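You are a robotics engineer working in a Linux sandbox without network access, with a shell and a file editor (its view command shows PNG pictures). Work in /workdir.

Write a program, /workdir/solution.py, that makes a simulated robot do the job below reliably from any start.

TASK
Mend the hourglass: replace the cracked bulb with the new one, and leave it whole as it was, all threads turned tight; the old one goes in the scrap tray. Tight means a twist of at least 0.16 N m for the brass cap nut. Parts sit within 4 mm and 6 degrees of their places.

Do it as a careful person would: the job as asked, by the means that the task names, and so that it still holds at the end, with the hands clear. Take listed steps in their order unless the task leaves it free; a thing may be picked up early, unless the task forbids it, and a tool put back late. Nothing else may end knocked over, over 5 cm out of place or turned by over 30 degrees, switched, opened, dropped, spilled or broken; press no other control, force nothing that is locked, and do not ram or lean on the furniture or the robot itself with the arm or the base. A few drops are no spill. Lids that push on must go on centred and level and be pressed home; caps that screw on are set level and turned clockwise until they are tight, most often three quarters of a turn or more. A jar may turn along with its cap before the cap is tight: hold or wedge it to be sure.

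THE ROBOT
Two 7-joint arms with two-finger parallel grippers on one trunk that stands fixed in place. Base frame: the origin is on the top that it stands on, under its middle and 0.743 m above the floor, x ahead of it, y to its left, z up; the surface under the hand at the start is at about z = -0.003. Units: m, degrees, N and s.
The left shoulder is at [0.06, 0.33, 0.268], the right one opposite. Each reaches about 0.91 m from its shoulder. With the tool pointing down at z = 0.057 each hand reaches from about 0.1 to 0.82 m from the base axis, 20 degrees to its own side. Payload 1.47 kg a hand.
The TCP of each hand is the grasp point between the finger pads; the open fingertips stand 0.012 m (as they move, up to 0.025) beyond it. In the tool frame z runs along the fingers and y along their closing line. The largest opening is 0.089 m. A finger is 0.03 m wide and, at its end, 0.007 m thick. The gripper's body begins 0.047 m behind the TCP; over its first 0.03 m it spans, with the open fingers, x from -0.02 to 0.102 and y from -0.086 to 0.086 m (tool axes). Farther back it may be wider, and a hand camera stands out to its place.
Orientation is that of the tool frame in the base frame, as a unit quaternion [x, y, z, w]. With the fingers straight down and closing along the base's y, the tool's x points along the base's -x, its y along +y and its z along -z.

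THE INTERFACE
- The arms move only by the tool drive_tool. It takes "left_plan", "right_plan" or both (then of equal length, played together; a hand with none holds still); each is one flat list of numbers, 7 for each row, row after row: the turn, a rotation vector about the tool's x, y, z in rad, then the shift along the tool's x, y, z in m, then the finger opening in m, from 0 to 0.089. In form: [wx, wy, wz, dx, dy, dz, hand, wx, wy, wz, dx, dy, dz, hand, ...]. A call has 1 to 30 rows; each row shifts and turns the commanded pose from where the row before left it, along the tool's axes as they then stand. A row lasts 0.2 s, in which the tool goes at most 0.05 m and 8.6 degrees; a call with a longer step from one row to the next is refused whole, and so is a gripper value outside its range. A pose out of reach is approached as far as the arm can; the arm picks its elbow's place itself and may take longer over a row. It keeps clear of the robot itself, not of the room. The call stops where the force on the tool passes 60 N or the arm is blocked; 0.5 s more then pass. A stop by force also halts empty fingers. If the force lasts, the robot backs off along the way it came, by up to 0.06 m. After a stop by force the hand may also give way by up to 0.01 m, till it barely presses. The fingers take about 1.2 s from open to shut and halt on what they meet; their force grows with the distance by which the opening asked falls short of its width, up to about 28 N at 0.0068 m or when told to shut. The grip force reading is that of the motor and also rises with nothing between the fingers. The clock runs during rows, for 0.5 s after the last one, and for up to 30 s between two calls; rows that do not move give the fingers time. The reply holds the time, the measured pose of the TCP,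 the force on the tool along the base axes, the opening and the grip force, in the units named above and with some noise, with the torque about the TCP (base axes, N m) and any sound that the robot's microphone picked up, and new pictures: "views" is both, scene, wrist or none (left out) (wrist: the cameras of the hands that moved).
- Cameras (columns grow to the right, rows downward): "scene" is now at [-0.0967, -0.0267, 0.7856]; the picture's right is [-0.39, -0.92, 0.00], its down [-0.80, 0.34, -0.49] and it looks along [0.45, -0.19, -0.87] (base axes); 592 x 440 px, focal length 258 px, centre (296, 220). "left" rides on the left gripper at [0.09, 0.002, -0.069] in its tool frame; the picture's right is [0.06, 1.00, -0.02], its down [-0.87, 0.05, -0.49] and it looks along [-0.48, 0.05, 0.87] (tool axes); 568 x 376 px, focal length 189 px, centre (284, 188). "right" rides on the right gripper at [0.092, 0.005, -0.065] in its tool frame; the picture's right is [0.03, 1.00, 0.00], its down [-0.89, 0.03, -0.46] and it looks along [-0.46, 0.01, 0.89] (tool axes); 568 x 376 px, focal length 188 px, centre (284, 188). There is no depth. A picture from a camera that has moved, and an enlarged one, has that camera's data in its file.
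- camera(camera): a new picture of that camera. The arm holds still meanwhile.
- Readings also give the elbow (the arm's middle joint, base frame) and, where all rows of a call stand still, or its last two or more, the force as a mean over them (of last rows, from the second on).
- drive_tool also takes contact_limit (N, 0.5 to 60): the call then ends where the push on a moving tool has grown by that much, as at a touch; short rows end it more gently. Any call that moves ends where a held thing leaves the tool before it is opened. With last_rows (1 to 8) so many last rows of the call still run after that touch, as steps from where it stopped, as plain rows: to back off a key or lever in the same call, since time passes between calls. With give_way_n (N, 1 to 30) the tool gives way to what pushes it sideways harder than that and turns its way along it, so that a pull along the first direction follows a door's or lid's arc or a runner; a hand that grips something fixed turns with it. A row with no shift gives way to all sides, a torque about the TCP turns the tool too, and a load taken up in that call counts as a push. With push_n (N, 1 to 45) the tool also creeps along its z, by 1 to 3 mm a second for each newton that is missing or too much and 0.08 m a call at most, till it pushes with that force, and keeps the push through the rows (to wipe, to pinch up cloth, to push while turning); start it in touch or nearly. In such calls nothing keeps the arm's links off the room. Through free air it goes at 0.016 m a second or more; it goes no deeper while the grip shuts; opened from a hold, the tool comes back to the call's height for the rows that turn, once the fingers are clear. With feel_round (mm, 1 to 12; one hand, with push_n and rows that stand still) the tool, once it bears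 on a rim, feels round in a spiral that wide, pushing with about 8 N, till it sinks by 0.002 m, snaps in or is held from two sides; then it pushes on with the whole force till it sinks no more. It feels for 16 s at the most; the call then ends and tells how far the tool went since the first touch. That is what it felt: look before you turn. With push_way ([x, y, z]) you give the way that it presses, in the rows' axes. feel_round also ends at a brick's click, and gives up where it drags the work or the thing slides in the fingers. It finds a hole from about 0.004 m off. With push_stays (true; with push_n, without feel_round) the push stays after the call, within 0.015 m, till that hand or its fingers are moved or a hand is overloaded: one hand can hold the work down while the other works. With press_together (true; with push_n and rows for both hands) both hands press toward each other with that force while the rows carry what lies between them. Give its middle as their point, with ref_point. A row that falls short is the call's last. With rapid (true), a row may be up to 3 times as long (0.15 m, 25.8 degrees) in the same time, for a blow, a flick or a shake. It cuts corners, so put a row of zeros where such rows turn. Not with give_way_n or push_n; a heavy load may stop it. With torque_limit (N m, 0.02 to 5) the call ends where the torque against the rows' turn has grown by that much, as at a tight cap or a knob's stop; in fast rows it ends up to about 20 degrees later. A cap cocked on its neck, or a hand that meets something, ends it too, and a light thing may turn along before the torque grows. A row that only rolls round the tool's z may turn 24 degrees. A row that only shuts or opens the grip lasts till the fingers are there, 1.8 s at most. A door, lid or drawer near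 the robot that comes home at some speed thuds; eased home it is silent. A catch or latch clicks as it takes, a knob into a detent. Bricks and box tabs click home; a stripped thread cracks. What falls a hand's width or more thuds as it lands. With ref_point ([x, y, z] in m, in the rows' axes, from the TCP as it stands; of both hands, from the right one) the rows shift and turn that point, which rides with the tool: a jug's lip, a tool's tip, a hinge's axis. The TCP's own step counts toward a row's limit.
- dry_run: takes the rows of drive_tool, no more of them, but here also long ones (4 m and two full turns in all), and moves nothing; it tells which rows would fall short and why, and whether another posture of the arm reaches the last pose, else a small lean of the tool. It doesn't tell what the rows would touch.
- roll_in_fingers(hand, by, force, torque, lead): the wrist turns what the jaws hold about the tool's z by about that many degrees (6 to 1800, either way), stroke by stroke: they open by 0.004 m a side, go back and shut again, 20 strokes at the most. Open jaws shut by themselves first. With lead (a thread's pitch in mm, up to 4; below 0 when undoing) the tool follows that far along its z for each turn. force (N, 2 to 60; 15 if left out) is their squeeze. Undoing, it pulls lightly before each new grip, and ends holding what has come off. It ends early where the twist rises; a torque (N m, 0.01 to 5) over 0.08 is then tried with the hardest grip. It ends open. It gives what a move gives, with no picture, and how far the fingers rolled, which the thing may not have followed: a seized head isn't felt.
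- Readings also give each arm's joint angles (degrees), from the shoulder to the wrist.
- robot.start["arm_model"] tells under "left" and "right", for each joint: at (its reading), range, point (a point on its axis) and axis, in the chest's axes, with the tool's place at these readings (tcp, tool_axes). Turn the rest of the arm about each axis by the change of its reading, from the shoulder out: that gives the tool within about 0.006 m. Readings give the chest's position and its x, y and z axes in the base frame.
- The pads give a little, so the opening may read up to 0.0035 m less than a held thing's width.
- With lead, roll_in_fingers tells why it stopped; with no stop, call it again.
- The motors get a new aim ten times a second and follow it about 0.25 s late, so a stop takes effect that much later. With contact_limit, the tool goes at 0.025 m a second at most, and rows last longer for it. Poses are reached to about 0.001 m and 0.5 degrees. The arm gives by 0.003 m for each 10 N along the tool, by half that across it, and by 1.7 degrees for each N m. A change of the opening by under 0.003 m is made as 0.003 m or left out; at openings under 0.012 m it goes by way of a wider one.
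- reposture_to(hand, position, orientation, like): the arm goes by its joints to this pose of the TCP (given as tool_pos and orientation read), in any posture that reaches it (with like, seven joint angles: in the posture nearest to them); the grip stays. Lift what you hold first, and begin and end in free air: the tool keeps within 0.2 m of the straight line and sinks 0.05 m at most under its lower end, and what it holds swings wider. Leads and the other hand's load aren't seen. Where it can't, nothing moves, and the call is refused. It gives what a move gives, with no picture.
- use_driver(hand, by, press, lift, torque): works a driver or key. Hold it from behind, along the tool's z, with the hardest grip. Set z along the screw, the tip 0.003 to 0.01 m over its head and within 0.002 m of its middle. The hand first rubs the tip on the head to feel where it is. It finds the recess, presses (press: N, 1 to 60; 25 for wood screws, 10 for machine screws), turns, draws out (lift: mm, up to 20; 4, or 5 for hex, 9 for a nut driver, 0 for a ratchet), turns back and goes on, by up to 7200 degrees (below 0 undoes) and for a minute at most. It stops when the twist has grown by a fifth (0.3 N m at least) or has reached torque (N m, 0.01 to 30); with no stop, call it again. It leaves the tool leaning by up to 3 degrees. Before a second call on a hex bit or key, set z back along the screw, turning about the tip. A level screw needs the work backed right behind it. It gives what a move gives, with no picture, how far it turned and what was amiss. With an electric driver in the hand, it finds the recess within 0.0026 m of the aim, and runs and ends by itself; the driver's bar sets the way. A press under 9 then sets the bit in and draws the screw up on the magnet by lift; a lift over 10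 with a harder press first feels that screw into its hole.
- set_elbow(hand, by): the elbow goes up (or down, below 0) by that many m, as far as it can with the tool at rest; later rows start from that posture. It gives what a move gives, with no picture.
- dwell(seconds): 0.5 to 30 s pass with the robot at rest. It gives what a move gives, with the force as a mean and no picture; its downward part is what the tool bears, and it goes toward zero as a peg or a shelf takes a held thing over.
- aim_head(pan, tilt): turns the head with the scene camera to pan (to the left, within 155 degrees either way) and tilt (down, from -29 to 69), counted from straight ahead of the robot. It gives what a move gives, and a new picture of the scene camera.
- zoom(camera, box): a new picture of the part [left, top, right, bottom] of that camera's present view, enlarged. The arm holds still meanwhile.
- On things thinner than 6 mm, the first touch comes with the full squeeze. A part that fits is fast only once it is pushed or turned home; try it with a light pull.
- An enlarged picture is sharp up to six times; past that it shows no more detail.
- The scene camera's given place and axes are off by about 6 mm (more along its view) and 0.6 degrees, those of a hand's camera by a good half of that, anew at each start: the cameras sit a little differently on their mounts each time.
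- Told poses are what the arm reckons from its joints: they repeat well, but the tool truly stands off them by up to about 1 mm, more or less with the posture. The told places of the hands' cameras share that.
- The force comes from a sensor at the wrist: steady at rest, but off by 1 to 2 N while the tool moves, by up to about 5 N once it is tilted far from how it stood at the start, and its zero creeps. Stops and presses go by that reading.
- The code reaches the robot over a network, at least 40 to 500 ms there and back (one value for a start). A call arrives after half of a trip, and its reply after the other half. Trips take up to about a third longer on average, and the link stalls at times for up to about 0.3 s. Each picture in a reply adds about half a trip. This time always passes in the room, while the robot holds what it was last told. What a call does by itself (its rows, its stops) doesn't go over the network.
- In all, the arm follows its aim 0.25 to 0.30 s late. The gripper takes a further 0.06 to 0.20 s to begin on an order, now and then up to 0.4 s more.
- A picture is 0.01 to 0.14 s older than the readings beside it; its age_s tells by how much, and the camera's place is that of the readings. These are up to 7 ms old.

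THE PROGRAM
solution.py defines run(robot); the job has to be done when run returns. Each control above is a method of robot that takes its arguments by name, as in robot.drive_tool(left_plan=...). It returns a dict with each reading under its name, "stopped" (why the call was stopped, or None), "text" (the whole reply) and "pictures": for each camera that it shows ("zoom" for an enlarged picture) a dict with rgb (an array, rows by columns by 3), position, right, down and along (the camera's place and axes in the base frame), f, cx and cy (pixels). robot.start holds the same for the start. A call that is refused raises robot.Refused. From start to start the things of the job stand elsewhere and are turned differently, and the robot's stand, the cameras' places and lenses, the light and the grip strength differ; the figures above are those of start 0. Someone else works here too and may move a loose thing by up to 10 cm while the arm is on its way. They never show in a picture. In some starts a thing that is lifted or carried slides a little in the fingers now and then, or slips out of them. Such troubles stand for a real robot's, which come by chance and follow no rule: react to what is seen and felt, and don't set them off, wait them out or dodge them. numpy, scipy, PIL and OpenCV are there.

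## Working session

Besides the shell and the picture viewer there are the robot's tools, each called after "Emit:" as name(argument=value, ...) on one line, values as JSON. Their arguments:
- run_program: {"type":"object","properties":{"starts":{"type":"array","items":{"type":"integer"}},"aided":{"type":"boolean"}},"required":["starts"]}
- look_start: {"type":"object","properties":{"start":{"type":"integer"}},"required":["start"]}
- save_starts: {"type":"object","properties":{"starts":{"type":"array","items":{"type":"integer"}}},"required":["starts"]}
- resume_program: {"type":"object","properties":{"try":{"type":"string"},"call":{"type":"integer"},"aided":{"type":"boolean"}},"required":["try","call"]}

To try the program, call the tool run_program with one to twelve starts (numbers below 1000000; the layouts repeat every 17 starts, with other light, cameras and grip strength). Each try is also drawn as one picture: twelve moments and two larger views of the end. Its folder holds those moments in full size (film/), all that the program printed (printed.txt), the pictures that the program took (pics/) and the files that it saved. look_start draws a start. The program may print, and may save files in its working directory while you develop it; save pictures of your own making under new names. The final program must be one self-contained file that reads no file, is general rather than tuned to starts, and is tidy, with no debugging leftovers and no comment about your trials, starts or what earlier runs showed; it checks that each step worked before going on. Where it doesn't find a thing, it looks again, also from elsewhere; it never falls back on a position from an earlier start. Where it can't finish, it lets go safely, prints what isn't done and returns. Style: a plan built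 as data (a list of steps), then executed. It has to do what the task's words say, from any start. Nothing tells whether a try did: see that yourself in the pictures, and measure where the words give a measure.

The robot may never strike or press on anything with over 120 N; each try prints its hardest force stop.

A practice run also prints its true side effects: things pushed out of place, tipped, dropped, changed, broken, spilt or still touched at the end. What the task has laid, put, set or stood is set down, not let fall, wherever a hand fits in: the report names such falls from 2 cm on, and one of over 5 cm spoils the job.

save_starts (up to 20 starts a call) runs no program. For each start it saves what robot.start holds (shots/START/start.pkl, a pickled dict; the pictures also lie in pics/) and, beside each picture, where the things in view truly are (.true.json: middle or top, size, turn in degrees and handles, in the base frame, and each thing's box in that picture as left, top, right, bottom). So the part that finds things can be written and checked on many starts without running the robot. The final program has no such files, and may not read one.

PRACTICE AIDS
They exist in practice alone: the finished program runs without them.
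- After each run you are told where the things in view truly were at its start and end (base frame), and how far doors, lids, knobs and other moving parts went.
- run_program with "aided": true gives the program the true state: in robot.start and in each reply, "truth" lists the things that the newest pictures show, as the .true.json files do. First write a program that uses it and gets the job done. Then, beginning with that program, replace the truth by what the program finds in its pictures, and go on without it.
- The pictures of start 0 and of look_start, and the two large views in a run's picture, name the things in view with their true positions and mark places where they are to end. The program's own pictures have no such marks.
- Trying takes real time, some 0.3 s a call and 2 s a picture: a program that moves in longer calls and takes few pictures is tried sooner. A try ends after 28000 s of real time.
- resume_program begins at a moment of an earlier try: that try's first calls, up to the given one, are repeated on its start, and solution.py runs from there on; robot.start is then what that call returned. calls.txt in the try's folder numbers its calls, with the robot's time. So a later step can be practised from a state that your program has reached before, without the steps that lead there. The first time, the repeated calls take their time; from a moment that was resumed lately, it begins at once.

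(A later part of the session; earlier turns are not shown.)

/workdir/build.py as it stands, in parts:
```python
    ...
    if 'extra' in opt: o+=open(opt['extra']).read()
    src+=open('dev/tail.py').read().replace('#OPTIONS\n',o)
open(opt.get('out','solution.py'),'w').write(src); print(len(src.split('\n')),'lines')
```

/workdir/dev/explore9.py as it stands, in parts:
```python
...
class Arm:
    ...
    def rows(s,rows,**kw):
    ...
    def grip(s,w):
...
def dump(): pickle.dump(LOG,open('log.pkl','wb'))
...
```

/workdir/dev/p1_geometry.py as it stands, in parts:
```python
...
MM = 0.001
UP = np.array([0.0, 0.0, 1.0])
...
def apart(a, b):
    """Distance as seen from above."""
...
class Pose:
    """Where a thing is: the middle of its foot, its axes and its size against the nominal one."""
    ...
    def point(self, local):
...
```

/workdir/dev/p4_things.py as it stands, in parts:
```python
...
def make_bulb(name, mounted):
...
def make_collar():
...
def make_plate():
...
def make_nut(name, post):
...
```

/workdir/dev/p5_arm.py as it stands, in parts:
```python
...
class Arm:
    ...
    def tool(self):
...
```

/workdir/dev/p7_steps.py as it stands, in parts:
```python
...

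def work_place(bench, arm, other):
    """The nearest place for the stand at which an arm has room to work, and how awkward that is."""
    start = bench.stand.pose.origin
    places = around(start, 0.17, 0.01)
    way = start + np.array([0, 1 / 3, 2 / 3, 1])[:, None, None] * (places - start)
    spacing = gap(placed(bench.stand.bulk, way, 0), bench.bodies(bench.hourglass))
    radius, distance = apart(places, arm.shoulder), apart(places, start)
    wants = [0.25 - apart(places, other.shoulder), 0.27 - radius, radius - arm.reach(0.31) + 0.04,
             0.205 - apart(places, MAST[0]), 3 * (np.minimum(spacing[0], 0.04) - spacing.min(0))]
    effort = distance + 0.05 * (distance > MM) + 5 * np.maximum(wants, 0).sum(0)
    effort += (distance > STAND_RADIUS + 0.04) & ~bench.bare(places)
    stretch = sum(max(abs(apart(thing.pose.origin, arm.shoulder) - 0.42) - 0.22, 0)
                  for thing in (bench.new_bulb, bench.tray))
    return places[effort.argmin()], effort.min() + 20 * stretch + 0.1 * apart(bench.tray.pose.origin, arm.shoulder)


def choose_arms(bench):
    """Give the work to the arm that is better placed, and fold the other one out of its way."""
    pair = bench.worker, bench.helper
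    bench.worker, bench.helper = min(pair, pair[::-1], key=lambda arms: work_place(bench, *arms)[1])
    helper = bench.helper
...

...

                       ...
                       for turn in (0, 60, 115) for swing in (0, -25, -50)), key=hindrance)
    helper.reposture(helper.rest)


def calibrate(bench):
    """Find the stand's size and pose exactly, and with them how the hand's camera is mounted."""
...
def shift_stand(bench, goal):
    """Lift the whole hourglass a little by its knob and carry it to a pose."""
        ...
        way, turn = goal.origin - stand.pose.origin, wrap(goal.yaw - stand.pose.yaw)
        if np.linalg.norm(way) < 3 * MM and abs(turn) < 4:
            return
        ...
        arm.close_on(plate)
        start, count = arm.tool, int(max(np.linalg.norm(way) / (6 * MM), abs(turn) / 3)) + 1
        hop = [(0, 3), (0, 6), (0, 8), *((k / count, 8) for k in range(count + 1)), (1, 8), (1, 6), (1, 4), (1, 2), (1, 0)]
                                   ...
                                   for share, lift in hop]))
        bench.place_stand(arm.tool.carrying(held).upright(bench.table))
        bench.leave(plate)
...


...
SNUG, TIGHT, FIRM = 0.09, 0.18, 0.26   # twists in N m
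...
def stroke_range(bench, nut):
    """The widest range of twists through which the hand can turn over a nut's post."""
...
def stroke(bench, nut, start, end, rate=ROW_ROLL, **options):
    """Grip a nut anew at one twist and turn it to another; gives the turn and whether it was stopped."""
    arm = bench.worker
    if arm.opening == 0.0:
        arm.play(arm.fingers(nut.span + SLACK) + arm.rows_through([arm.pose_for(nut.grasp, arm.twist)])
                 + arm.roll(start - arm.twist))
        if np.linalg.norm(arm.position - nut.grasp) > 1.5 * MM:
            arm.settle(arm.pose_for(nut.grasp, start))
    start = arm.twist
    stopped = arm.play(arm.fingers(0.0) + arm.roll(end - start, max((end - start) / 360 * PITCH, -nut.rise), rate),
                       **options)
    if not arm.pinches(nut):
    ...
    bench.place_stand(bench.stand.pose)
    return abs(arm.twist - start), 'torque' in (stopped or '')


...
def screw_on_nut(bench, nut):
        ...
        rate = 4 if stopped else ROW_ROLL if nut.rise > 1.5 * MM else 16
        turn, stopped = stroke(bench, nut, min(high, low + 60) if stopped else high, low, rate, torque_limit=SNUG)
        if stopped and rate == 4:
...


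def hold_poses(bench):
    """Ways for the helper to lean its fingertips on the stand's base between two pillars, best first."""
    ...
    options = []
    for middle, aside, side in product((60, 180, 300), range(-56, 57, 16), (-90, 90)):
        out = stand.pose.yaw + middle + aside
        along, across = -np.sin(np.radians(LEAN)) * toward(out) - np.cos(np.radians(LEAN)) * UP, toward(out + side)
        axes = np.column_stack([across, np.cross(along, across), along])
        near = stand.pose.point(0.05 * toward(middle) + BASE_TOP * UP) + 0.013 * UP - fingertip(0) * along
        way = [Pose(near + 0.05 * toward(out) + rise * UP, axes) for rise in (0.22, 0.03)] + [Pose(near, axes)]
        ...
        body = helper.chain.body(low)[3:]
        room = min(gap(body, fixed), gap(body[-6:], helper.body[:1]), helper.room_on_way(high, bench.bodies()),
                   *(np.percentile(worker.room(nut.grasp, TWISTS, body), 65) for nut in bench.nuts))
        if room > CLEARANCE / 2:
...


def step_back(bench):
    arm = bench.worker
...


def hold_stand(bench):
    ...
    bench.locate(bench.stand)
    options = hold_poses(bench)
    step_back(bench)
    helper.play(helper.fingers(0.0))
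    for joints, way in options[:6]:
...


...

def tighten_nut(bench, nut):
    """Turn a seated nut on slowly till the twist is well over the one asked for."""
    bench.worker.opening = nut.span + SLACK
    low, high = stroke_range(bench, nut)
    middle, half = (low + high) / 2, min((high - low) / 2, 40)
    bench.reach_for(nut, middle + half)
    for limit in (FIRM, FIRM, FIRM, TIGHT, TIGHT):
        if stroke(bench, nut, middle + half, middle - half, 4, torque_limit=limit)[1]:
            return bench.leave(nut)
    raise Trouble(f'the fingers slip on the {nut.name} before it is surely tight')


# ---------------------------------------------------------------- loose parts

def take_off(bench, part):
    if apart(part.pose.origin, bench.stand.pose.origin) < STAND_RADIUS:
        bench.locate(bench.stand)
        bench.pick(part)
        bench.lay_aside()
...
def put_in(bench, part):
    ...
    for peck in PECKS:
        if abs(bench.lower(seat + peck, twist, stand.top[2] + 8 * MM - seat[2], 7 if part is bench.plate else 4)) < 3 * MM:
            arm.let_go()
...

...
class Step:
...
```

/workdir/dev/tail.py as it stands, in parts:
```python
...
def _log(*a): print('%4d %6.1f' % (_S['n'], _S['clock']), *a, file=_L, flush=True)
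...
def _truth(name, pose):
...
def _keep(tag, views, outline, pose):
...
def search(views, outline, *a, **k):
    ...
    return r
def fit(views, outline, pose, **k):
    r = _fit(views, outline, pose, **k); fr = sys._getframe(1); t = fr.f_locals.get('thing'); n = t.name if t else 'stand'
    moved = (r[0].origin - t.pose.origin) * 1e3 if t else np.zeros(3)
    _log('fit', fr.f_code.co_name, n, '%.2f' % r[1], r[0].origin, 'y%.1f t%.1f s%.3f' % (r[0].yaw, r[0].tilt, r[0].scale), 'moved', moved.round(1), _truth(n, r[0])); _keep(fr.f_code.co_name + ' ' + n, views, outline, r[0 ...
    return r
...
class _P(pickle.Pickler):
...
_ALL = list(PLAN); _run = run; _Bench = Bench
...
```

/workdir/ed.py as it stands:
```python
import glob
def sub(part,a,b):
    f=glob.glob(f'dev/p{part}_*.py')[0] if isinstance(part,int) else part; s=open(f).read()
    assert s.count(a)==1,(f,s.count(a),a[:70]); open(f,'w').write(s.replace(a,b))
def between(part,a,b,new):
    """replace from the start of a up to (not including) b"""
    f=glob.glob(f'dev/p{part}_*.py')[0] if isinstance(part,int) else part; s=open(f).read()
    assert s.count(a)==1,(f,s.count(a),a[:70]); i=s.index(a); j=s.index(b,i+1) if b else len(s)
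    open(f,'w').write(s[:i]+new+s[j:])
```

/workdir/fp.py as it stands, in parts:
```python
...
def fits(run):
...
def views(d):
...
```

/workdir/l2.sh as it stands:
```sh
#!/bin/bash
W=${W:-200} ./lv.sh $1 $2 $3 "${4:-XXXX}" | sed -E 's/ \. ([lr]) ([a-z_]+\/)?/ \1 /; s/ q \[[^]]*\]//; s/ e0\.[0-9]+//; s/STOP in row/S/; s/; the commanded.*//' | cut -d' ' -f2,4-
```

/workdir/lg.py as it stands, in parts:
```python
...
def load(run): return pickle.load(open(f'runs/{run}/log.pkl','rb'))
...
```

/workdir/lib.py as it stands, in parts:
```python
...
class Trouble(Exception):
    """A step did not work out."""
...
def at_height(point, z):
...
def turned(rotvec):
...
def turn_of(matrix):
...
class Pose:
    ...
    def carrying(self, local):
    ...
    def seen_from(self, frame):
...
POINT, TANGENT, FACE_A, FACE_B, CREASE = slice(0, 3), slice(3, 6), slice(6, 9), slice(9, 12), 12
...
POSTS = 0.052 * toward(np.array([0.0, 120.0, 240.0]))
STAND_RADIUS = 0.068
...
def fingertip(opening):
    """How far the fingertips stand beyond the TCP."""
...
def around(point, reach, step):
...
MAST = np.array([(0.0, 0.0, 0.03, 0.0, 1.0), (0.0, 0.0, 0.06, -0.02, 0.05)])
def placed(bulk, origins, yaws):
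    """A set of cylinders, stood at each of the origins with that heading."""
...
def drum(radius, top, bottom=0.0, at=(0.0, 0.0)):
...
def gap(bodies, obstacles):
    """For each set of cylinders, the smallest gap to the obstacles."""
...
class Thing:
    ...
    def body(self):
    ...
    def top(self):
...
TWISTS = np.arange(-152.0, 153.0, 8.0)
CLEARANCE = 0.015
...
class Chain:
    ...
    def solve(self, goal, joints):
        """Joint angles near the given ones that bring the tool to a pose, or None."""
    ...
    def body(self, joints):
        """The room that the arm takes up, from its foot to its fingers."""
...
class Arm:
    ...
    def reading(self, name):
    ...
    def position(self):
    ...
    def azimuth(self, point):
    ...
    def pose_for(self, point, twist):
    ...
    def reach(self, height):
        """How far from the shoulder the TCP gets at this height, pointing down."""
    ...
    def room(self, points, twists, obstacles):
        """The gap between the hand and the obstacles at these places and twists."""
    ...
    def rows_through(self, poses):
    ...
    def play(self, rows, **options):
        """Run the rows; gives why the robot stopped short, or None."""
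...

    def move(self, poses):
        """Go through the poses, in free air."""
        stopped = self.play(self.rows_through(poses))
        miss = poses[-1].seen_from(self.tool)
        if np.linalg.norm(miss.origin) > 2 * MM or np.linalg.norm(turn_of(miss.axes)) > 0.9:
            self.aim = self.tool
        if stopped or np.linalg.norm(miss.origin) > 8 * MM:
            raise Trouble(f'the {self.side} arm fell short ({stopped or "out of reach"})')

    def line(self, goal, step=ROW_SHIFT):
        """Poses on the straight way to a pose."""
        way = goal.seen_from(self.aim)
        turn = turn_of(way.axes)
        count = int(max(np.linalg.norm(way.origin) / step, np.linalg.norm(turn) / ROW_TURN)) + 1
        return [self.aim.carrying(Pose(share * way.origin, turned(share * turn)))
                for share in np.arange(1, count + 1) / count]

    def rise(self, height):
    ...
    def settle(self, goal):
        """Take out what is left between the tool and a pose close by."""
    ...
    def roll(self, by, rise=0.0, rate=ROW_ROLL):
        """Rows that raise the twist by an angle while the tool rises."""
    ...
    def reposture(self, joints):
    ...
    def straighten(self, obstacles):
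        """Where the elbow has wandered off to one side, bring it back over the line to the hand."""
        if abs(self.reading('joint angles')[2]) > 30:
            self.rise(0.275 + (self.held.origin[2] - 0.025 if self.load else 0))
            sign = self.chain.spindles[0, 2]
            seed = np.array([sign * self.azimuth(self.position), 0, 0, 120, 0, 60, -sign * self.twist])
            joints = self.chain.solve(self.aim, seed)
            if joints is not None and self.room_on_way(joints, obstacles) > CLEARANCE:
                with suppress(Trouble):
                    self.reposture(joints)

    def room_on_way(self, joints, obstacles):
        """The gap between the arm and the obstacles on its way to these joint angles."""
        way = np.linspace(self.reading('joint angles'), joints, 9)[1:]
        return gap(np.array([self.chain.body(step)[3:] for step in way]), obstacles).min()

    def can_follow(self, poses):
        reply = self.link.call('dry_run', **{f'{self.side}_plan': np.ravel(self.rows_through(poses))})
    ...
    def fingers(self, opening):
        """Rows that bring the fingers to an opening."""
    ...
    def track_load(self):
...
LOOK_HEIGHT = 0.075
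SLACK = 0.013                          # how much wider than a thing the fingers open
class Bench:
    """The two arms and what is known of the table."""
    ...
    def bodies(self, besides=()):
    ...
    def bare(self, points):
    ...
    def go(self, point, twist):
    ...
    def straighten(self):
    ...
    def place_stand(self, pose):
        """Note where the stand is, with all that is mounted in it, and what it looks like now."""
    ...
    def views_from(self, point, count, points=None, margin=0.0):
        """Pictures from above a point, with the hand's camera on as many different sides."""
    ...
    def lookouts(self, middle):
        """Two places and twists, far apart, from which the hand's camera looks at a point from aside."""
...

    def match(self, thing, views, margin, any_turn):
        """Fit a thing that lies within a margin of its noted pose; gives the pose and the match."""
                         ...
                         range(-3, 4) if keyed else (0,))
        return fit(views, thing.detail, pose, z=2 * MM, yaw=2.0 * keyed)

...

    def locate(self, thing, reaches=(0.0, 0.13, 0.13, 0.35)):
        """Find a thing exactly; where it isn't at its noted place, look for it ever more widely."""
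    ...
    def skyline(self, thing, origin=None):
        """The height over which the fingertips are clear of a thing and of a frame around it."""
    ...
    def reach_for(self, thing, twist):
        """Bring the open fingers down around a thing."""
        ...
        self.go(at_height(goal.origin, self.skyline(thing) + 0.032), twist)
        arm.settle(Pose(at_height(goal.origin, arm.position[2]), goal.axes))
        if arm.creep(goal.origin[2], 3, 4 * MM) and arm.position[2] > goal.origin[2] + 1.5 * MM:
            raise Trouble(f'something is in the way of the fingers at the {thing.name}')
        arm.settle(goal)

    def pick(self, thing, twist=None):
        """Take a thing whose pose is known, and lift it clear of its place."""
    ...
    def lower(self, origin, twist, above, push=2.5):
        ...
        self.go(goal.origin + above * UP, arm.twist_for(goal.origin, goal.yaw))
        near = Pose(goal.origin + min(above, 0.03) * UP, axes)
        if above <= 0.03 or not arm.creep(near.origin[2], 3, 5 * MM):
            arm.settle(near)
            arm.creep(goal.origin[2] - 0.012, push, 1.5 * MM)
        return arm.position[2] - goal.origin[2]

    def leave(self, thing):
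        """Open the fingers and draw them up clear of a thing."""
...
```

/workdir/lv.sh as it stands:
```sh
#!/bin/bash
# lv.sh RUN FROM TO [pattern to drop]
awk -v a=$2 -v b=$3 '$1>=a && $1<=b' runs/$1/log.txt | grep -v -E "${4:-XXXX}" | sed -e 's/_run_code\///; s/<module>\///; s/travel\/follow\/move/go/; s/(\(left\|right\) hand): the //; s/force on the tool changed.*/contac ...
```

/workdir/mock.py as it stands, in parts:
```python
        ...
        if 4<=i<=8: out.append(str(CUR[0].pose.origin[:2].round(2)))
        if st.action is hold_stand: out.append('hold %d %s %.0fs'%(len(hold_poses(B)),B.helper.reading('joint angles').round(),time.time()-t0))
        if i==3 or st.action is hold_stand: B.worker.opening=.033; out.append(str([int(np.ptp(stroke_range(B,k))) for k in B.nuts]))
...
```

```bash
cd /workdir && ./l2.sh 014_start1 508 537 'settle|follow|let_go|go '; for s in 27 2 9; do n=$(grep -m1 'STEP 16' runs/014_start$s/log.txt | awk '{print $1}'); m=$(grep -m1 'STEP 21' runs/014_start$s/log.txt | awk '{print $1}'); echo; ./l2.sh 014_start$s $n $((m+5)) 'settle|go |creep|follow|let_go|stroke [0-9] |STEP|dry|move|reposture' | sed 's/torque grew.*//'; done;  ./l2.sh 014_start27 493 506 'go '
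```

```text
508 l stroke 10 [ .1761 -.2074 .183 ] tw-16 F [-2.8,0.7,0.7] T .0 w .0182
509 l stroke 11 [ .1791 -.2072 .1827] tw152 F [.8,0.5,0.6] T .0 w .0312
512 l stroke 10 [ .1754 -.2067 .183 ] tw-16 F [-3.0,-.3,0.2] T .02 w .0182
513 l stroke 11 [ .1779 -.2065 .1824] tw152 F [.8,0.4,0.4] T .0 w .0315
514 l stroke 10 [ .1745 -.2073 .1827] tw-16 F [-3.6,1.9,1.8] T -.02 w .0182
515 l stroke 11 [ .1778 -.2066 .1815] tw152 F [.7,0.5,0.4] T -.01 w .0312
516 l stroke 10 [ .173 -.2079 .1823] tw-16 F [-4.7,-1.4,1.5] T .01 w .0179
517 l stroke 11 [ .1774 -.2069 .1807] tw152 F [-.3,1.2,0.4] T -.01 w .0312
521 l stroke 10 [ .1749 -.2072 .1846] tw-16 F [-4.6,0.0,1.9] T .01 w .0179
522 l stroke 11 [ .1773 -.2065 .1817] tw152 F [.7,0.9,0.1] T -.01 w .0308
523 l stroke 10 [ .1734 -.2084 .1833] tw-16 F [-5.5,0.8,3.7] T .02 w .0179
524 l stroke 11 [ .1766 -.2061 .1809] tw153 F [-1.1,2.7,0.6] T -.02 w .0315
528 l stroke 13 [ .1745 -.2076 .1824] tw137 F [-2.1,0.2,-.5] T .0 w .0179 S 5 torque grew by the amount asked
529 l stroke 7 [ .1797 -.2068 .1826] tw43 F [.7,0.7,0.4] T -.01 w .0308
531 l stroke 17 [ .1712 -.2088 .1846] tw-13 F [-2.0,2.1,0.0] T .03 w .0179 S 17 torque grew by the amount asked
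537 fit match third cap nut .53 [ .1661 -.1962 .1545] y-50.8 t0.0 s0.931 moved [-11.7 10.6 .6] err [ .1 .8 -2.5] yaw 25.2 tilt 0
537 STEP 16 hold the stand real 1972

440 r hold_stand 2 [ .4088 -.3301 .4502] tw-0 F [-.4,-.2,0.0] T -.04 w .0
447 r hold_stand 5 [ .3628 -.1997 .0458] tw-179 F [-5.3,-3.7,20.3] T .01 w .0
452 l stroke 22 [ .3673 -.1291 .2049] tw19 F [.2,-.6,0.6] T -.01 w .0208 oF [-4.7,-1.7,19.9] S 8 
460 l stroke 22 [ .2733 -.1102 .2051] tw-36 F [.4,-1.4,0.4] T -.01 w .0208 oF [-4.2,-1.5,19.9] S 22 
466 l stroke 13 [ .3044 -.2013 .2048] tw112 F [2.4,-1.8,0.4] T .01 w .0212 oF [-4.2,-1.4,19.8]
468 l stroke 13 [ .3044 -.2015 .2038] tw112 F [2.2,-1.8,0.4] T .01 w .0204 oF [-4.1,-1.4,19.7]
470 l stroke 13 [ .3041 -.2015 .204 ] tw112 F [2.3,-1.8,0.2] T .01 w .0208 oF [-4.1,-1.3,19.7]
472 l stroke 13 [ .3042 -.2013 .2042] tw112 F [1.9,-2.3,0.5] T .01 w .0212 oF [-3.9,-1.2,19.7]
474 l stroke 13 [ .3042 -.2014 .2043] tw122 F [.9,-1.7,0.2] T -.03 w .0204 oF [-4.0,-1.3,19.5] S 11 

466 r hold_stand 2 [ .4039 -.5118 .3284] tw10 F [-.5,-.3,-.1] T -.06 w .0
473 r hold_stand 5 [ .3453 -.1794 .0428] tw-16 F [-3.9,-.7,19.6] T .02 w .0
478 l stroke 23 [ .3789 -.1217 .198 ] tw-18 F [.9,0.4,-1.2] T -.11 w .0199 oF [-3.2,-2.1,18.8] S 19 
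484 l stroke 23 [ .3071 -.0587 .198 ] tw19 F [.0,0.9,-.9] T -.14 w .0203 oF [-3.3,-2.0,19.0] S 9 
490 l stroke 23 [ .289 -.1536 .1984] tw104 F [1.5,0.0,-1.1] T -.05 w .0199 oF [-3.2,-1.8,18.7] S 9 

539 r hold_stand 2 [ .3751 -.4949 .4375] tw4 F [-.3,-.1,-.6] T .0 w .0
546 r hold_stand 5 [ .2169 -.1632 .0386] tw-172 F [-3.3,-1.9,19.4] T -.18 w .0
551 l stroke 23 [ .2272 -.1115 .1809] tw-72 F [-.4,-.8,0.3] T -.19 w .0184 oF [-3.1,-1.8,19.3] S 6 
557 l stroke 23 [ .1538 -.0687 .1811] tw33 F [-.5,0.3,-.8] T -.24 w .0188 oF [-3.1,-1.5,19.2] S 5 
565 l stroke 23 [ .1533 -.1544 .1812] tw143 F [-.8,-.1,-.5] T -.14 w .0188 oF [-3.0,-1.7,19.0] S 5 
493 l straighten/reposture 0 [ .3202 -.1444 .275 ] tw4 F [-.4,-1.0,-.1] T -.01 w .05
494 l go 6 [ .3209 -.1449 .2731] tw88 F [-.3,-.7,0.4] T -.01 w .05
496 l go 10 [ .3208 -.1451 .274 ] tw-88 F [-.6,-.7,0.2] T -.01 w .05
497 fit match stand .55 [ .3187 -.147 -.0037] y21.9 t0.0 s1.065 moved [-1.9 -2.2 .6] err [.7 . .3] yaw -.1 tilt 0
498 l go 7 [ .3185 -.1469 .2312] tw0 F [-.4,-.8,0.5] T -.01 w .038
499 l reach_for/creep 7 [ .3187 -.1468 .2052] tw0 F [-.5,-.8,0.4] T .0 w .038
500 l shift_stand/close_on 2 [ .3185 -.1469 .2055] tw0 F [-1.2,-1.5,0.5] T .08 w .0252
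501 l shift_stand 11 [ .3214 -.1412 .2075] tw1 F [.3,-5.6,0.6] T .02 w .0252
503 l follow/move 1 [ .322 -.1412 .2385] tw1 F [-.6,-.9,0.0] T .0 w .038
504 l go 6 [ .3228 -.1419 .2737] tw88 F [-.3,-.7,0.1] T .0 w .05
506 l go 10 [ .3223 -.1419 .2739] tw-88 F [-.3,-.5,0.2] T -.01 w .05
```

```bash
cd /workdir && W=260 ./lv.sh 014_start16 179 183 | cut -d' ' -f2,4-; W=200 ./lv.sh 014_start16 226 229 | cut -d' ' -f2,4-; ./l2.sh 014_start16 300 307; ./l2.sh 014_start16 36 75 ' \. [lr] '; grep -h TEXT runs/014*/log.txt | cut -c1-260 | head -5; for r in runs/014_*; do echo -n "${r#runs/014_start}: "; grep -E ' \. l ' $r/log.txt | python3 -c "
import sys,re,numpy as np
L=sys.stdin.readlines()
q=np.array([eval(re.search(r' q (\[.*?\])',l).group(1)) for l in L]); e=[float(re.search(r' e(0\.\d+)',l).group(1)) for l in L]
print('elbow min',min(e),'q3',q[:,2].min(),q[:,2].max(),'q7',q[:,6].min(),q[:,6].max(),'repost',sum('straighten' in l for l in L),'settles',sum('settle' in l for l in L),end=' ')"; grep 'fit match stand' $r/log.txt | sed -n 5p | sed -E 's/.* (s[0-9.]+) moved/\1/'; done
```

```text
179 . l take_off_nut/is_threaded/creep 12 [ .2324 -.2294 .1993] tw152 F [.4,0.0,0.0] T .0 w .0187 e0.52 q [79,24,-7,90,3,66,150]
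180 inhand grip third cap nut err [-.7 -5.3 -.2] yaw -49.1 tilt 2 toolyaw 79
181 . l go 29 [.3419 .3473 .0419] tw64 F [.4,0.0,0.2] T .01 w .0187 e0.55 q [53,-24,-66,164,-43,33,94]
181 TROUBLE the left arm fell short (out of reach)
182 . l recover/creep 7 [.3423 .3471 .0625] tw63 F [.3,0.1,-.1] T -.01 w .0187 e0.53 q [49,-30,-61,164,-43,40,94]
183 . l rise/follow/move 6 [.3428 .3457 .2771] tw63 F [.1,0.5,0.0] T .0 w .0187 e0.49 q [47,-50,-35,141,-26,85,92]
226 . l take_off/pick/creep 8 [ .2675 -.1998 .1807] tw-20 F [.2,-.1,0.4] T -.01 w .0343 e0.51 q [-72,-29,133,97,23,65,-35]
227 . l rise/follow/move 3 [ .2671 -.1993 .2778] tw-20 F [-.1,-.3,0.0] T .0 w .0343 e0.52 q [-73,-25,131,85,19,78,-32]
228 REFUSED reposture_to ['straighten','straighten','reposture'] it found no way there; nothing moved
228 TROUBLE the robot refused reposture_to (it found no way there; nothing moved)
229 . l go 14 [ .1548 -.0304 .0374] tw64 F [.0,0.0,0.2] T .01 w .0332 e0.56 q [-57,-6,134,149,11,26,56]
301 l go 10 [ .1553 -.0308 .0757] tw-96 F [.3,0.1,0.4] T .0 w .0612
302 fit match cork collar .84 [ .1553 -.0314 -.0101] y49.1 t0.0 s0.955 moved [ .7 .1 -.6] err [ .3 .6 -1.1] yaw -15.9 tilt 0
303 l go 10 [ .1564 -.0303 .0322] tw64 F [.3,-.4,0.4] T .0 w .0473
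304 l settle/move 1 [ .1552 -.0313 .0325] tw64 F [.4,0.0,0.4] T .01 w .0473
305 l reach_for/creep 4 [ .1553 -.0315 .0176] tw64 F [.3,-.2,0.4] T .01 w .0473
306 l pick/close_on 2 [ .1553 -.0316 .0178] tw64 F [.3,-.2,0.3] T .01 w .0
306 TROUBLE the fingers missed the cork collar
307 l let_go 2 [ .1553 -.0316 .0178] tw64 F [.4,-.1,0.4] T .01 w .0128
38 spot new bulb .28 [ .412 -.196 -.0095] s0.96 err [ 2. . -.5] yaw .0 tilt 0
43 fit match stand .64 [ .236 -.2747 -.0095] y-29.4 t0.0 s0.955 moved [.1 .1 . ] err [ 1. 1.3 -.5] yaw -.4 tilt 0
55 fit match stand .62 [ .2745 -.2052 -.0095] y-29.4 t0.0 s0.955 moved [ .1 -.7 . ] err [ .5 .8 -.5] yaw -.4 tilt 0
55 STEP 4 take off the first cap nut real 169
61 fit match stand .64 [ .2745 -.2049 -.0091] y-29.3 t0.0 s0.955 moved [. .3 .4] err [ .5 1.1 -.1] yaw -.3 tilt 0
1: elbow min 0.47 q3 -42 143 q7 -152 155 repost 9 settles 68 s0.931 [ 0.1  0.1 -0.2] err [-0.6  0.5 -0.4] yaw -0.8 tilt 0
11: elbow min 0.46 q3 -48 47 q7 -154 155 repost 4 settles 56 s1.032 [0.  0.1 0.4] err [ 0.1  0.  -0.1] yaw 0.2 tilt 0
12: elbow min 0.45 q3 -63 49 q7 -154 158 repost 9 settles 42 s1.005 [ 0.1 -0.1  0.9] err [-0.6 -0.8  0.4] yaw 0.2 tilt 0
13: elbow min 0.48 q3 -86 66 q7 -159 157 repost 8 settles 48 s1.002 [0.1 0.1 0.4] err [-0.7 -0.9 -0.4] yaw -0.1 tilt 0
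15: elbow min 0.47 q3 -68 50 q7 -152 156 repost 7 settles 52 s1.066 [-0.1  0.1  0.1] err [-0.5 -0.6 -0.3] yaw -0.5 tilt 0
16: elbow min 0.43 q3 -66 145 q7 -148 160 repost 14 settles 58 s0.955 [0.1 0.1 0. ] err [ 1.   1.3 -0.5] yaw -0.4 tilt 0
2: elbow min 0.4 q3 -46 145 q7 -152 154 repost 7 settles 49 s1.041 [ 0.1  0.4 -0.3] err [-0.2 -0.8 -0.9] yaw -0.2 tilt 0
27: elbow min 0.37 q3 -109 157 q7 -160 167 repost 10 settles 46 s1.065 [ 0.1 -0.   0.4] err [ 0.  -0.   0.1] yaw -0.3 tilt 0
3: elbow min 0.46 q3 -67 91 q7 -152 157 repost 7 settles 49 s1.081 [ 0.1 -0.1  0.5] err [0.  0.4 0.2] yaw -0.4 tilt 0
5: elbow min 0.39 q3 -42 140 q7 -152 156 repost 7 settles 91 s1.009 [0.1 0.3 0.2] err [0.2 0.6 0.2] yaw 0.2 tilt 0
6: elbow min 0.39 q3 -57 41 q7 -132 156 repost 2 settles 20 s1.014 [-0.  -0.3 -0.1] err [-0.3 -0.7 -0.1] yaw 0.4 tilt 0
9: elbow min 0.48 q3 -43 66 q7 -154 158 repost 9 settles 61 s0.952 [-0.4 -0.1  0. ] err [ 0.3  0.3 -0.6] yaw 0.4 tilt 0
```

```bash
cd /workdir && ./l2.sh 014_start16 306 335 ' \. [lr] '; cat > t10.py <<'EOF'
from fp import *
import glob,sys
def truth(d,name,pose):
    name={'top plate':'walnut top plate'}.get(name,'brass cap nut' if 'nut' in name else name)
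    ts=[t for t in d['truth'] if t['name']==name]
    if not ts: return None
    t=min(ts,key=lambda t:apart(t['centre'],pose.origin)); return t
T={'nut':make_nut('n',POSTS[0]),'plate':make_plate(),'collar':make_collar(),'bulb':make_bulb('b',0)}
H={'nut':.00825,'plate':.016,'collar':.0055,'bulb':.0675}
if __name__=='__main__':
  R={k:[] for k in T}
  for r in sorted(glob.glob('runs/014_*'))[int(sys.argv[1])::2]:
    for d in fits(r[5:]):
        if not d['tag'].startswith('inhand'): continue
        name=d['tag'].split(' ',2)[2]; k=name.split()[-1]; p=Pose(*d['pose']); t=truth(d,name,p); v=views(d); o=T[k].detail
        if not t: continue
        q,_=search(v,o,p,p.origin+np.arange(-12,5)[:,None]*MM*UP,MM)
        q,s=fit(v,o,q,xy=.6*MM,z=2*MM,tilt=1.5,yaw=1.0*(k=='plate'))
        c=lambda p:p.point(H[k]*UP)
        R[k].append([*((c(q)-t['centre'])@v[0].tool.axes*1e3),q.tilt-t['tilt'],s,*((c(p)-t['centre'])@v[0].tool.axes*1e3)])
  pickle.dump(R,open(f'/tmp/r{sys.argv[1]}.pkl','wb'))
EOF
python t10.py 0 & python t10.py 1; wait; python - <<'EOF'
import pickle,numpy as np
np.set_printoptions(suppress=True,precision=2,linewidth=200)
A,B=[pickle.load(open(f'/tmp/r{i}.pkl','rb')) for i in (0,1)]
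for k in A:
    x=np.array(A[k]+B[k]); print(k,len(x),'\n mean',x.mean(0),'\n sd',x.std(0),'\n min',x.min(0),'\n max',x.max(0))
EOF
```

```text
306 TROUBLE the fingers missed the cork collar
312 fit match stand .52 [ .2682 -.2002 -.0098] y-28.5 t0.0 s0.955 moved [-.2 .1 -.3] err [ .2 1.8 -.8] yaw -.5 tilt 0
316 fit match new bulb .84 [ .2688 -.2012 .0107] y-28.5 t0.0 s0.955 moved [ .7 -1. .1] err [.8 .8 .7] yaw 35.5 tilt 0
320 fit match cork collar .07 [ .156 -.044 -.0099] y49.1 t0.0 s0.955 moved [ .7 -12.6 -.4] err [-34. -78. -.9] yaw -17.9 tilt 0
325 spot cork collar .65 [ .1903 .0366 -.0095] s0.96 err [ .3 2.6 -.5] yaw -17.9 tilt 0
329 fit match cork collar .84 [ .1897 .0347 -.0101] y49.1 t0.0 s0.955 moved [-.6 -1.9 -.6] err [-.3 .7 -1.1] yaw -17.9 tilt 0
334 inhand grip cork collar err [-.3 .8 -.5] yaw -17.9 tilt 0 toolyaw -3
nut 146 
 mean [-0.52 -0.05  0.88  0.15  0.58 -0.14 -0.01  0.72] 
 sd [1.07 0.53 1.2  0.58 0.07 1.14 0.5  1.22] 
 min [-6.12 -1.23 -3.66 -1.77  0.39 -6.16 -1.38 -3.42] 
 max [3.68 1.63 8.23 1.05 0.76 3.73 1.63 2.8 ]
plate 64 
 mean [ 0.1  -0.06  0.56  0.3   0.61  0.05 -0.03 -0.99] 
 sd [0.8  0.53 0.39 0.33 0.09 0.97 0.54 1.9 ] 
 min [-3.19 -1.32 -0.17 -0.53  0.34 -3.43 -1.06 -4.35] 
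 max [2.8  1.12 1.77 1.78 0.74 2.31 1.22 0.99]
collar 46 
 mean [-0.18 -0.12  1.08  0.61  0.78 -0.05 -0.05  0.45] 
 sd [0.51 0.51 0.32 0.28 0.05 0.61 0.5  0.4 ] 
 min [-1.65 -1.5   0.22 -0.32  0.63 -1.94 -1.49 -0.56] 
 max [1.1  0.87 1.73 1.16 0.86 1.16 0.78 1.63]
bulb 45 
 mean [-0.53  0.    0.1   0.26  0.76 -0.09 -0.    0.11] 
 sd [0.57 0.39 0.45 0.27 0.07 0.57 0.41 0.61] 
 min [-1.91 -0.92 -0.93 -0.93  0.62 -1.68 -1.09 -0.95] 
 max [0.32 0.68 1.51 0.94 0.88 0.8  0.86 1.16]
```

```bash
cd /workdir && grep -c "def follow_stand" dev/p7_steps.py
python - <<'EOF'
from ed import *
between(5,"    def move(self, poses):","    def line(self",'''    def move(self, poses):
        """Go through the poses, in free air."""
        for _ in range(2):
            stopped = self.play(self.rows_through(poses))
            miss = poses[-1].seen_from(self.tool)
            distance, angle = np.linalg.norm(miss.origin), np.linalg.norm(turn_of(miss.axes))
            if distance > 2 * MM or angle > 0.8:
                self.aim = self.tool
            if stopped or distance > 0.03 or angle > 10:
                break
            if distance < 6 * MM:
                return
            poses = self.line(poses[-1])
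        raise Trouble(f'the {self.side} arm fell short ({stopped or "out of reach"})')

''')
between(5,"        if abs(self.reading('joint angles')[2]) > 30:","    def room_on_way",'''        sign = self.chain.spindles[0, 2]
        for _ in range(3):
            joints = self.reading('joint angles')
            if abs(joints[2]) < (55 if self.load else 25):
                return
            self.rise(0.25 + (self.held.origin[2] if self.load else fingertip(0.0)))
            upright = np.array([sign * self.azimuth(self.position), 0, 0, 120, 0, 60, -sign * self.twist])
            joints = self.chain.solve(self.aim, joints + min(1, 70 / abs(joints[2])) * (upright - joints))
            if joints is not None and self.room_on_way(joints, obstacles) > CLEARANCE:
                with suppress(Trouble):
                    self.reposture(joints)

''')
# bench
sub(6,"def match(self, thing, views, margin, any_turn):","def match(self, thing, views, margin, any_turn=False):")
sub(6,"return fit(views, thing.detail, pose, z=2 * MM, yaw=2.0 * keyed)","return fit(views, thing.detail, pose, z=2 * MM * (len(views) > 1), yaw=2.0 * keyed)")
sub(6,"    def locate(self, thing",'''    def glance(self, thing, margin):
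        """The pose of a thing as the hand's camera sees it from where it is, or None."""
        pose, score = self.match(thing, [self.worker.view(thing.pose.point(thing.detail[:, POINT]), margin)], margin)
        return pose if score > 0.25 else None

    def slide(self):
        """Note how far the load has slid down in the fingers."""
        arm, thing = self.worker, self.worker.load
        view = arm.view(thing.pose.point(thing.detail[:, POINT]), 0.008)
        pose, _ = search([view], thing.detail, thing.pose, thing.pose.origin + np.arange(-12, 4)[:, None] * MM * UP, MM)
        pose, score = fit([view], thing.detail, pose, xy=0.6 * MM, z=2 * MM, tilt=1.5)
        slide = thing.pose.origin[2] - pose.origin[2] if score > 0.3 else 0.0
        arm.held.origin[2] += slide
        arm.track_load()
        return slide

    def locate(self, thing''')
sub(6,"""        arm.settle(Pose(at_height(goal.origin, arm.position[2]), goal.axes))
""","""        arm.settle(Pose(at_height(goal.origin, arm.position[2]), goal.axes))
        whole = self.stand if thing.mounted and self.plate.mounted else thing
        seen = self.glance(whole, 6 * MM)
        if not seen or apart(seen.origin, whole.pose.origin) > 4 * MM:
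            raise Trouble(f'the {thing.name} is no longer where it was seen')
""")
sub(6,"""        return arm.position[2] - goal.origin[2]
""","""        over = arm.position[2] - goal.origin[2]
        return over - self.slide() if over > 2 * MM else over
""")
sub(6,"min(above, 0.03) * UP","min(above, 0.035) * UP"); sub(6,"if above <= 0.03 or","if above <= 0.035 or")
# steps
between(7,"def work_place(","def choose_arms",'''def move_efforts(bench, places, arm, other):
    """For each place, how awkward it is to bring the stand there and to have an arm work on it."""
    start = bench.stand.pose.origin
    way = start + np.array([0, 1 / 3, 2 / 3, 1])[:, None, None] * (places - start)
    spacing = gap(placed(bench.stand.bulk, way, 0), bench.bodies(bench.hourglass))
    radius, distance = apart(places, arm.shoulder), apart(places, start)
    wants = [0.25 - apart(places, other.shoulder), 0.27 - radius, radius - arm.reach(0.31) + 0.04,
             0.205 - apart(places, MAST[0]), 3 * (np.minimum(spacing[0], 0.04) - spacing.min(0))]
    unknown = (distance > STAND_RADIUS + 0.04) & ~bench.bare(places)
    return distance + 0.05 * (distance > MM) + 5 * np.maximum(wants, 0).sum(0) + unknown


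def work_place(bench, arm, other):
    """The nearest place for the stand at which an arm has room to work, and how awkward that is."""
    places = around(bench.stand.pose.origin, 0.17, 0.01)
    effort = move_efforts(bench, places, arm, other)
    stretch = sum(max(abs(apart(thing.pose.origin, arm.shoulder) - 0.42) - 0.22, 0)
                  for thing in (bench.new_bulb, bench.tray))
    return places[effort.argmin()], effort.min() + 20 * stretch + 0.1 * apart(bench.tray.pose.origin, arm.shoulder)


''')
sub(7,"if np.linalg.norm(way) < 3 * MM and abs(turn) < 4:","if np.linalg.norm(way) < 2.5 * MM and abs(turn) < 3:")
between(7,"        start, count = arm.tool","        bench.place_stand(arm.tool.carrying",'''        start, held = arm.tool, stand.pose.seen_from(arm.tool)
        for share, lift, step in ((0, 0.02, 4 * MM), (1, 0.02, 8 * MM), (1, 0.0, 2 * MM)):
            hand = Pose(start.origin + share * way + lift * UP, turned(share * turn * UP) @ start.axes)
            if arm.play(arm.rows_through(arm.line(hand, step))):
                break
''')
between(7,"    if arm.opening == 0.0:\n        arm.play(arm.fingers(nut.span","    start = arm.twist\n",'''    if arm.opening == 0.0:
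        arm.play(arm.fingers(nut.span + SLACK) + arm.roll(start - arm.twist))
        seen = bench.glance(bench.stand, 0.01)
        if not seen:
            raise Trouble('the stand is no longer where it was seen')
        bench.place_stand(seen)
        arm.settle(arm.pose_for(nut.grasp, start))
''')
between(7,"def hold_poses(bench):","    for middle, aside",'''def hold_poses(bench, pose):
    """Ways for the helper to lean its fingertips on the base of the stand in that pose, best first."""
    helper, worker = bench.helper, bench.worker
    worker.opening = bench.nuts[0].span + SLACK
    grasps = [pose.point(nut.seat) + (nut.grip + fingertip(nut.span)) * UP for nut in bench.nuts]
    things = bench.bodies(bench.hourglass)
    fixed = np.vstack([things, worker.body[:-5]])
    crowd = np.vstack([things, drum(STAND_RADIUS * pose.scale, bench.plate.top[2], at=pose.origin)])
    options = []
''')
sub(7,"out = stand.pose.yaw + middle + aside","out = pose.yaw + middle + aside")
sub(7,"near = stand.pose.point(0.05","near = pose.point(0.05")
sub(7,"helper.room_on_way(high, bench.bodies()),","helper.room_on_way(high, crowd),")
sub(7,"worker.room(nut.grasp, TWISTS, body), 65) for nut in bench.nuts))","worker.room(grasp, TWISTS, body), 65) for grasp in grasps))")
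sub(7,"def step_back(bench):",'''def turn_to_helper(bench):
    """Turn the stand, and move it if need be, till the helper can get at its base."""
    pose = bench.stand.pose
    places = around(pose.origin, 0.09, 0.03)
    efforts = move_efforts(bench, places, bench.worker, bench.helper)
    for place, turn in product(places[np.argsort(efforts)[:14]], (30, -30, 60)):
        goal = Pose(place, turned(turn * UP) @ pose.axes, pose.scale)
        if len(hold_poses(bench, goal)) > 1:
            return shift_stand(bench, goal)


def step_back(bench):''')
sub(7,"    options = hold_poses(bench)\n    step_back(bench)\n","    options = hold_poses(bench, bench.stand.pose)\n    step_back(bench)\n")
sub(7,"""        helper.reposture(helper.rest)
    raise Trouble('the other hand""","""        helper.reposture(helper.rest)
    bench.locate(bench.stand)
    turn_to_helper(bench)
    raise Trouble('the other hand""")
between(7,"def tighten_nut(","# ---------------------------------------------------------------- loose",'''def tighten_nut(bench, nut):
    """Turn a seated nut on slowly, well past the twist asked for, and test it with a new grip."""
    arm = bench.worker
    arm.opening = nut.span + SLACK
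    low, high = stroke_range(bench, nut)
    middle, half = (low + high) / 2, min((high - low) / 2, 45)
    bench.go(nut.grasp + 0.04 * UP, middle + half)
    bench.place_stand(bench.glance(bench.stand, 0.02) or bench.stand.pose)
    bench.reach_for(nut, middle + half)
    for attempt in range(12):
        firm = stroke(bench, nut, middle + half, middle - half, 4, torque_limit=FIRM)
        if (firm or attempt % 3 == 2) and stroke(bench, nut, middle + half / 2, middle - half, 4, torque_limit=TIGHT):
            arm.play(arm.roll(-8, rate=4))
            return bench.leave(nut)
    raise Trouble(f'the {nut.name} does not get tight')


''')
sub(7,"gives the turn and whether it was stopped.","tells whether the twist stopped it.")
sub(7,"return abs(arm.twist - start), 'torque' in","return 'torque' in")
sub(7,"turn, stopped = stroke(","stopped = stroke(")
sub(7,"stand.top[2] + 8 * MM - seat[2]","stand.top[2] + 0.013 - seat[2]")
sub('mock.py',"len(hold_poses(B))","0")
sub('dev/tail.py',"_truth(n, r[0])); _keep(fr.f_code.co_name","_truth(n, r[0]), *_nutlog(fr)); _keep(fr.f_code.co_name")
sub('dev/tail.py',"def fit(views","""def _nutlog(fr):
    while fr and fr.f_code.co_name != 'stroke': fr = fr.f_back
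    if not fr: return []
    nut = fr.f_locals['nut']; return ['| rise %.1f' % (nut.rise * 1e3), _truth(nut.name, nut.pose)]
def fit(views""")
EOF
cat > dev/x2.py <<'EOF'
_rng = np.random.default_rng(); _play = Arm.play; Arm.carry, Bench.lower = _carry, _lower
def _dplay(self, rows, **o):
    t = self.load
    if t and 'travel' in [f.name for f in traceback.extract_stack()]:
        k = int(_rng.integers(0, max(len(rows) - 3, 1))); self.opening = min(t.span + 0.012, 0.088); self.load = None; t.dropped = True
        _play(self, [np.append(r[:6], self.opening if i >= k else 0.0) for i, r in enumerate(rows[:k + 3])], **o)
        t.pose = self.tool.carrying(self.held); raise KeyError
    return _play(self, rows, **o)
Arm.play = _dplay
_taken = []
def shoot(bench, t):
    arm = bench.worker; arm.rise(0.29); bench.straighten(); arm.opening = 0.088; vs = []; tr = {}
    for point, twist in bench.lookouts(at_height(t.pose.origin, 0.3)):
        bench.go(point, twist); vs.append(arm.view()); tr.update({(x['name'], tuple(x.get('centre', ()))): x for x in _S['truth']})
    _S['truth'] = list(tr.values()); _keep('wide ' + t.name, vs, t.outline, t.pose)
    with open('drop%d.pkl' % _S['n'], 'wb') as f: _P(f).dump((_S['n'], bench))
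    name = {'top plate': 'walnut top plate'}.get(t.name, 'brass cap nut' if 'nut' in t.name else t.name)
    c = [x for x in _S['truth'] if x['name'] == name and not ('nut' in name and any(np.linalg.norm(o.pose.origin - x['centre']) < 0.022 for o in bench.nuts if o is not t))]
    if not c: return print('DROP', t.name, 'unseen')
    x = c[0]; _log('DROP', t.name, 'from', t.pose.origin, 'to', x['centre'], 'tilt', x['tilt'], 'd %.3f' % apart(x['centre'], t.pose.origin), 'stand %.3f' % apart(x['centre'], bench.stand.pose.origin))
    t.pose = Pose(at_height(x['centre'], x['foot_top_z'][0]), np.eye(3), t.pose.scale); t.dropped = False
    t.bulk = drum(max(x['size'][:2]) / 2 if x['tilt'] < 10 else max(x['size']) / 2, x['foot_top_z'][1] - x['foot_top_z'][0])
    with suppress(Trouble):
        vs = bench.views_from(at_height(t.top, bench.skyline(t) + LOOK_HEIGHT), 2, np.array([x['centre']]), 0.012 + max(x['size']) / 2)
        _keep('close ' + t.name, vs, t.outline, t.pose)
def dropper(action):
    def f(bench, t):
        try: action(bench, t)
        except KeyError:
            with suppress(Trouble): shoot(bench, t)
    return f
for _i in range(4, 11): _ALL[_i] = Step(_ALL[_i].words, dropper(_ALL[_i].action), _ALL[_i].thing, needed=False)
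ATTEMPTS = 2
EOF
python build.py final out=lib.py && (python mock.py 18 > /tmp/m1 2>&1 & python mock.py 27 > /tmp/m2 2>&1; wait; cut -c1-330 /tmp/m1 /tmp/m2); python build.py debug steps=0-10 extra=dev/x2.py
```

```text
0
1612 lines
1 views 3 walls [-0.8  1. ] err [2, 1, 4, 2] 4s left [ 60. -85.] shift [0.03 0.01] [304, 304, 304] [0.22 0.03] [ 0.2  -0.06] [0.39 0.11] [0.5  0.28] [0.44 0.16] hold 0 [-14.   6.   2. 157.  42.  62. -75.] 0s [128, 304, 120] t930 calls 469 pics 139
10 views 3 walls [-0.5   0.82] err [7, 6, 5, 4] 5s left [0. 0.] shift [0. 0.] [304, 304, 304] [ 0.21 -0.03] [ 0.18 -0.1 ] [ 0.29 -0.  ] [0.41 0.57] [ 0.45 -0.1 ] hold 0 [ -3.  13.   2. 146.  60.  58. 115.] 0s [304, 304, 40] t886 calls 435 pics 129
1745 lines
```

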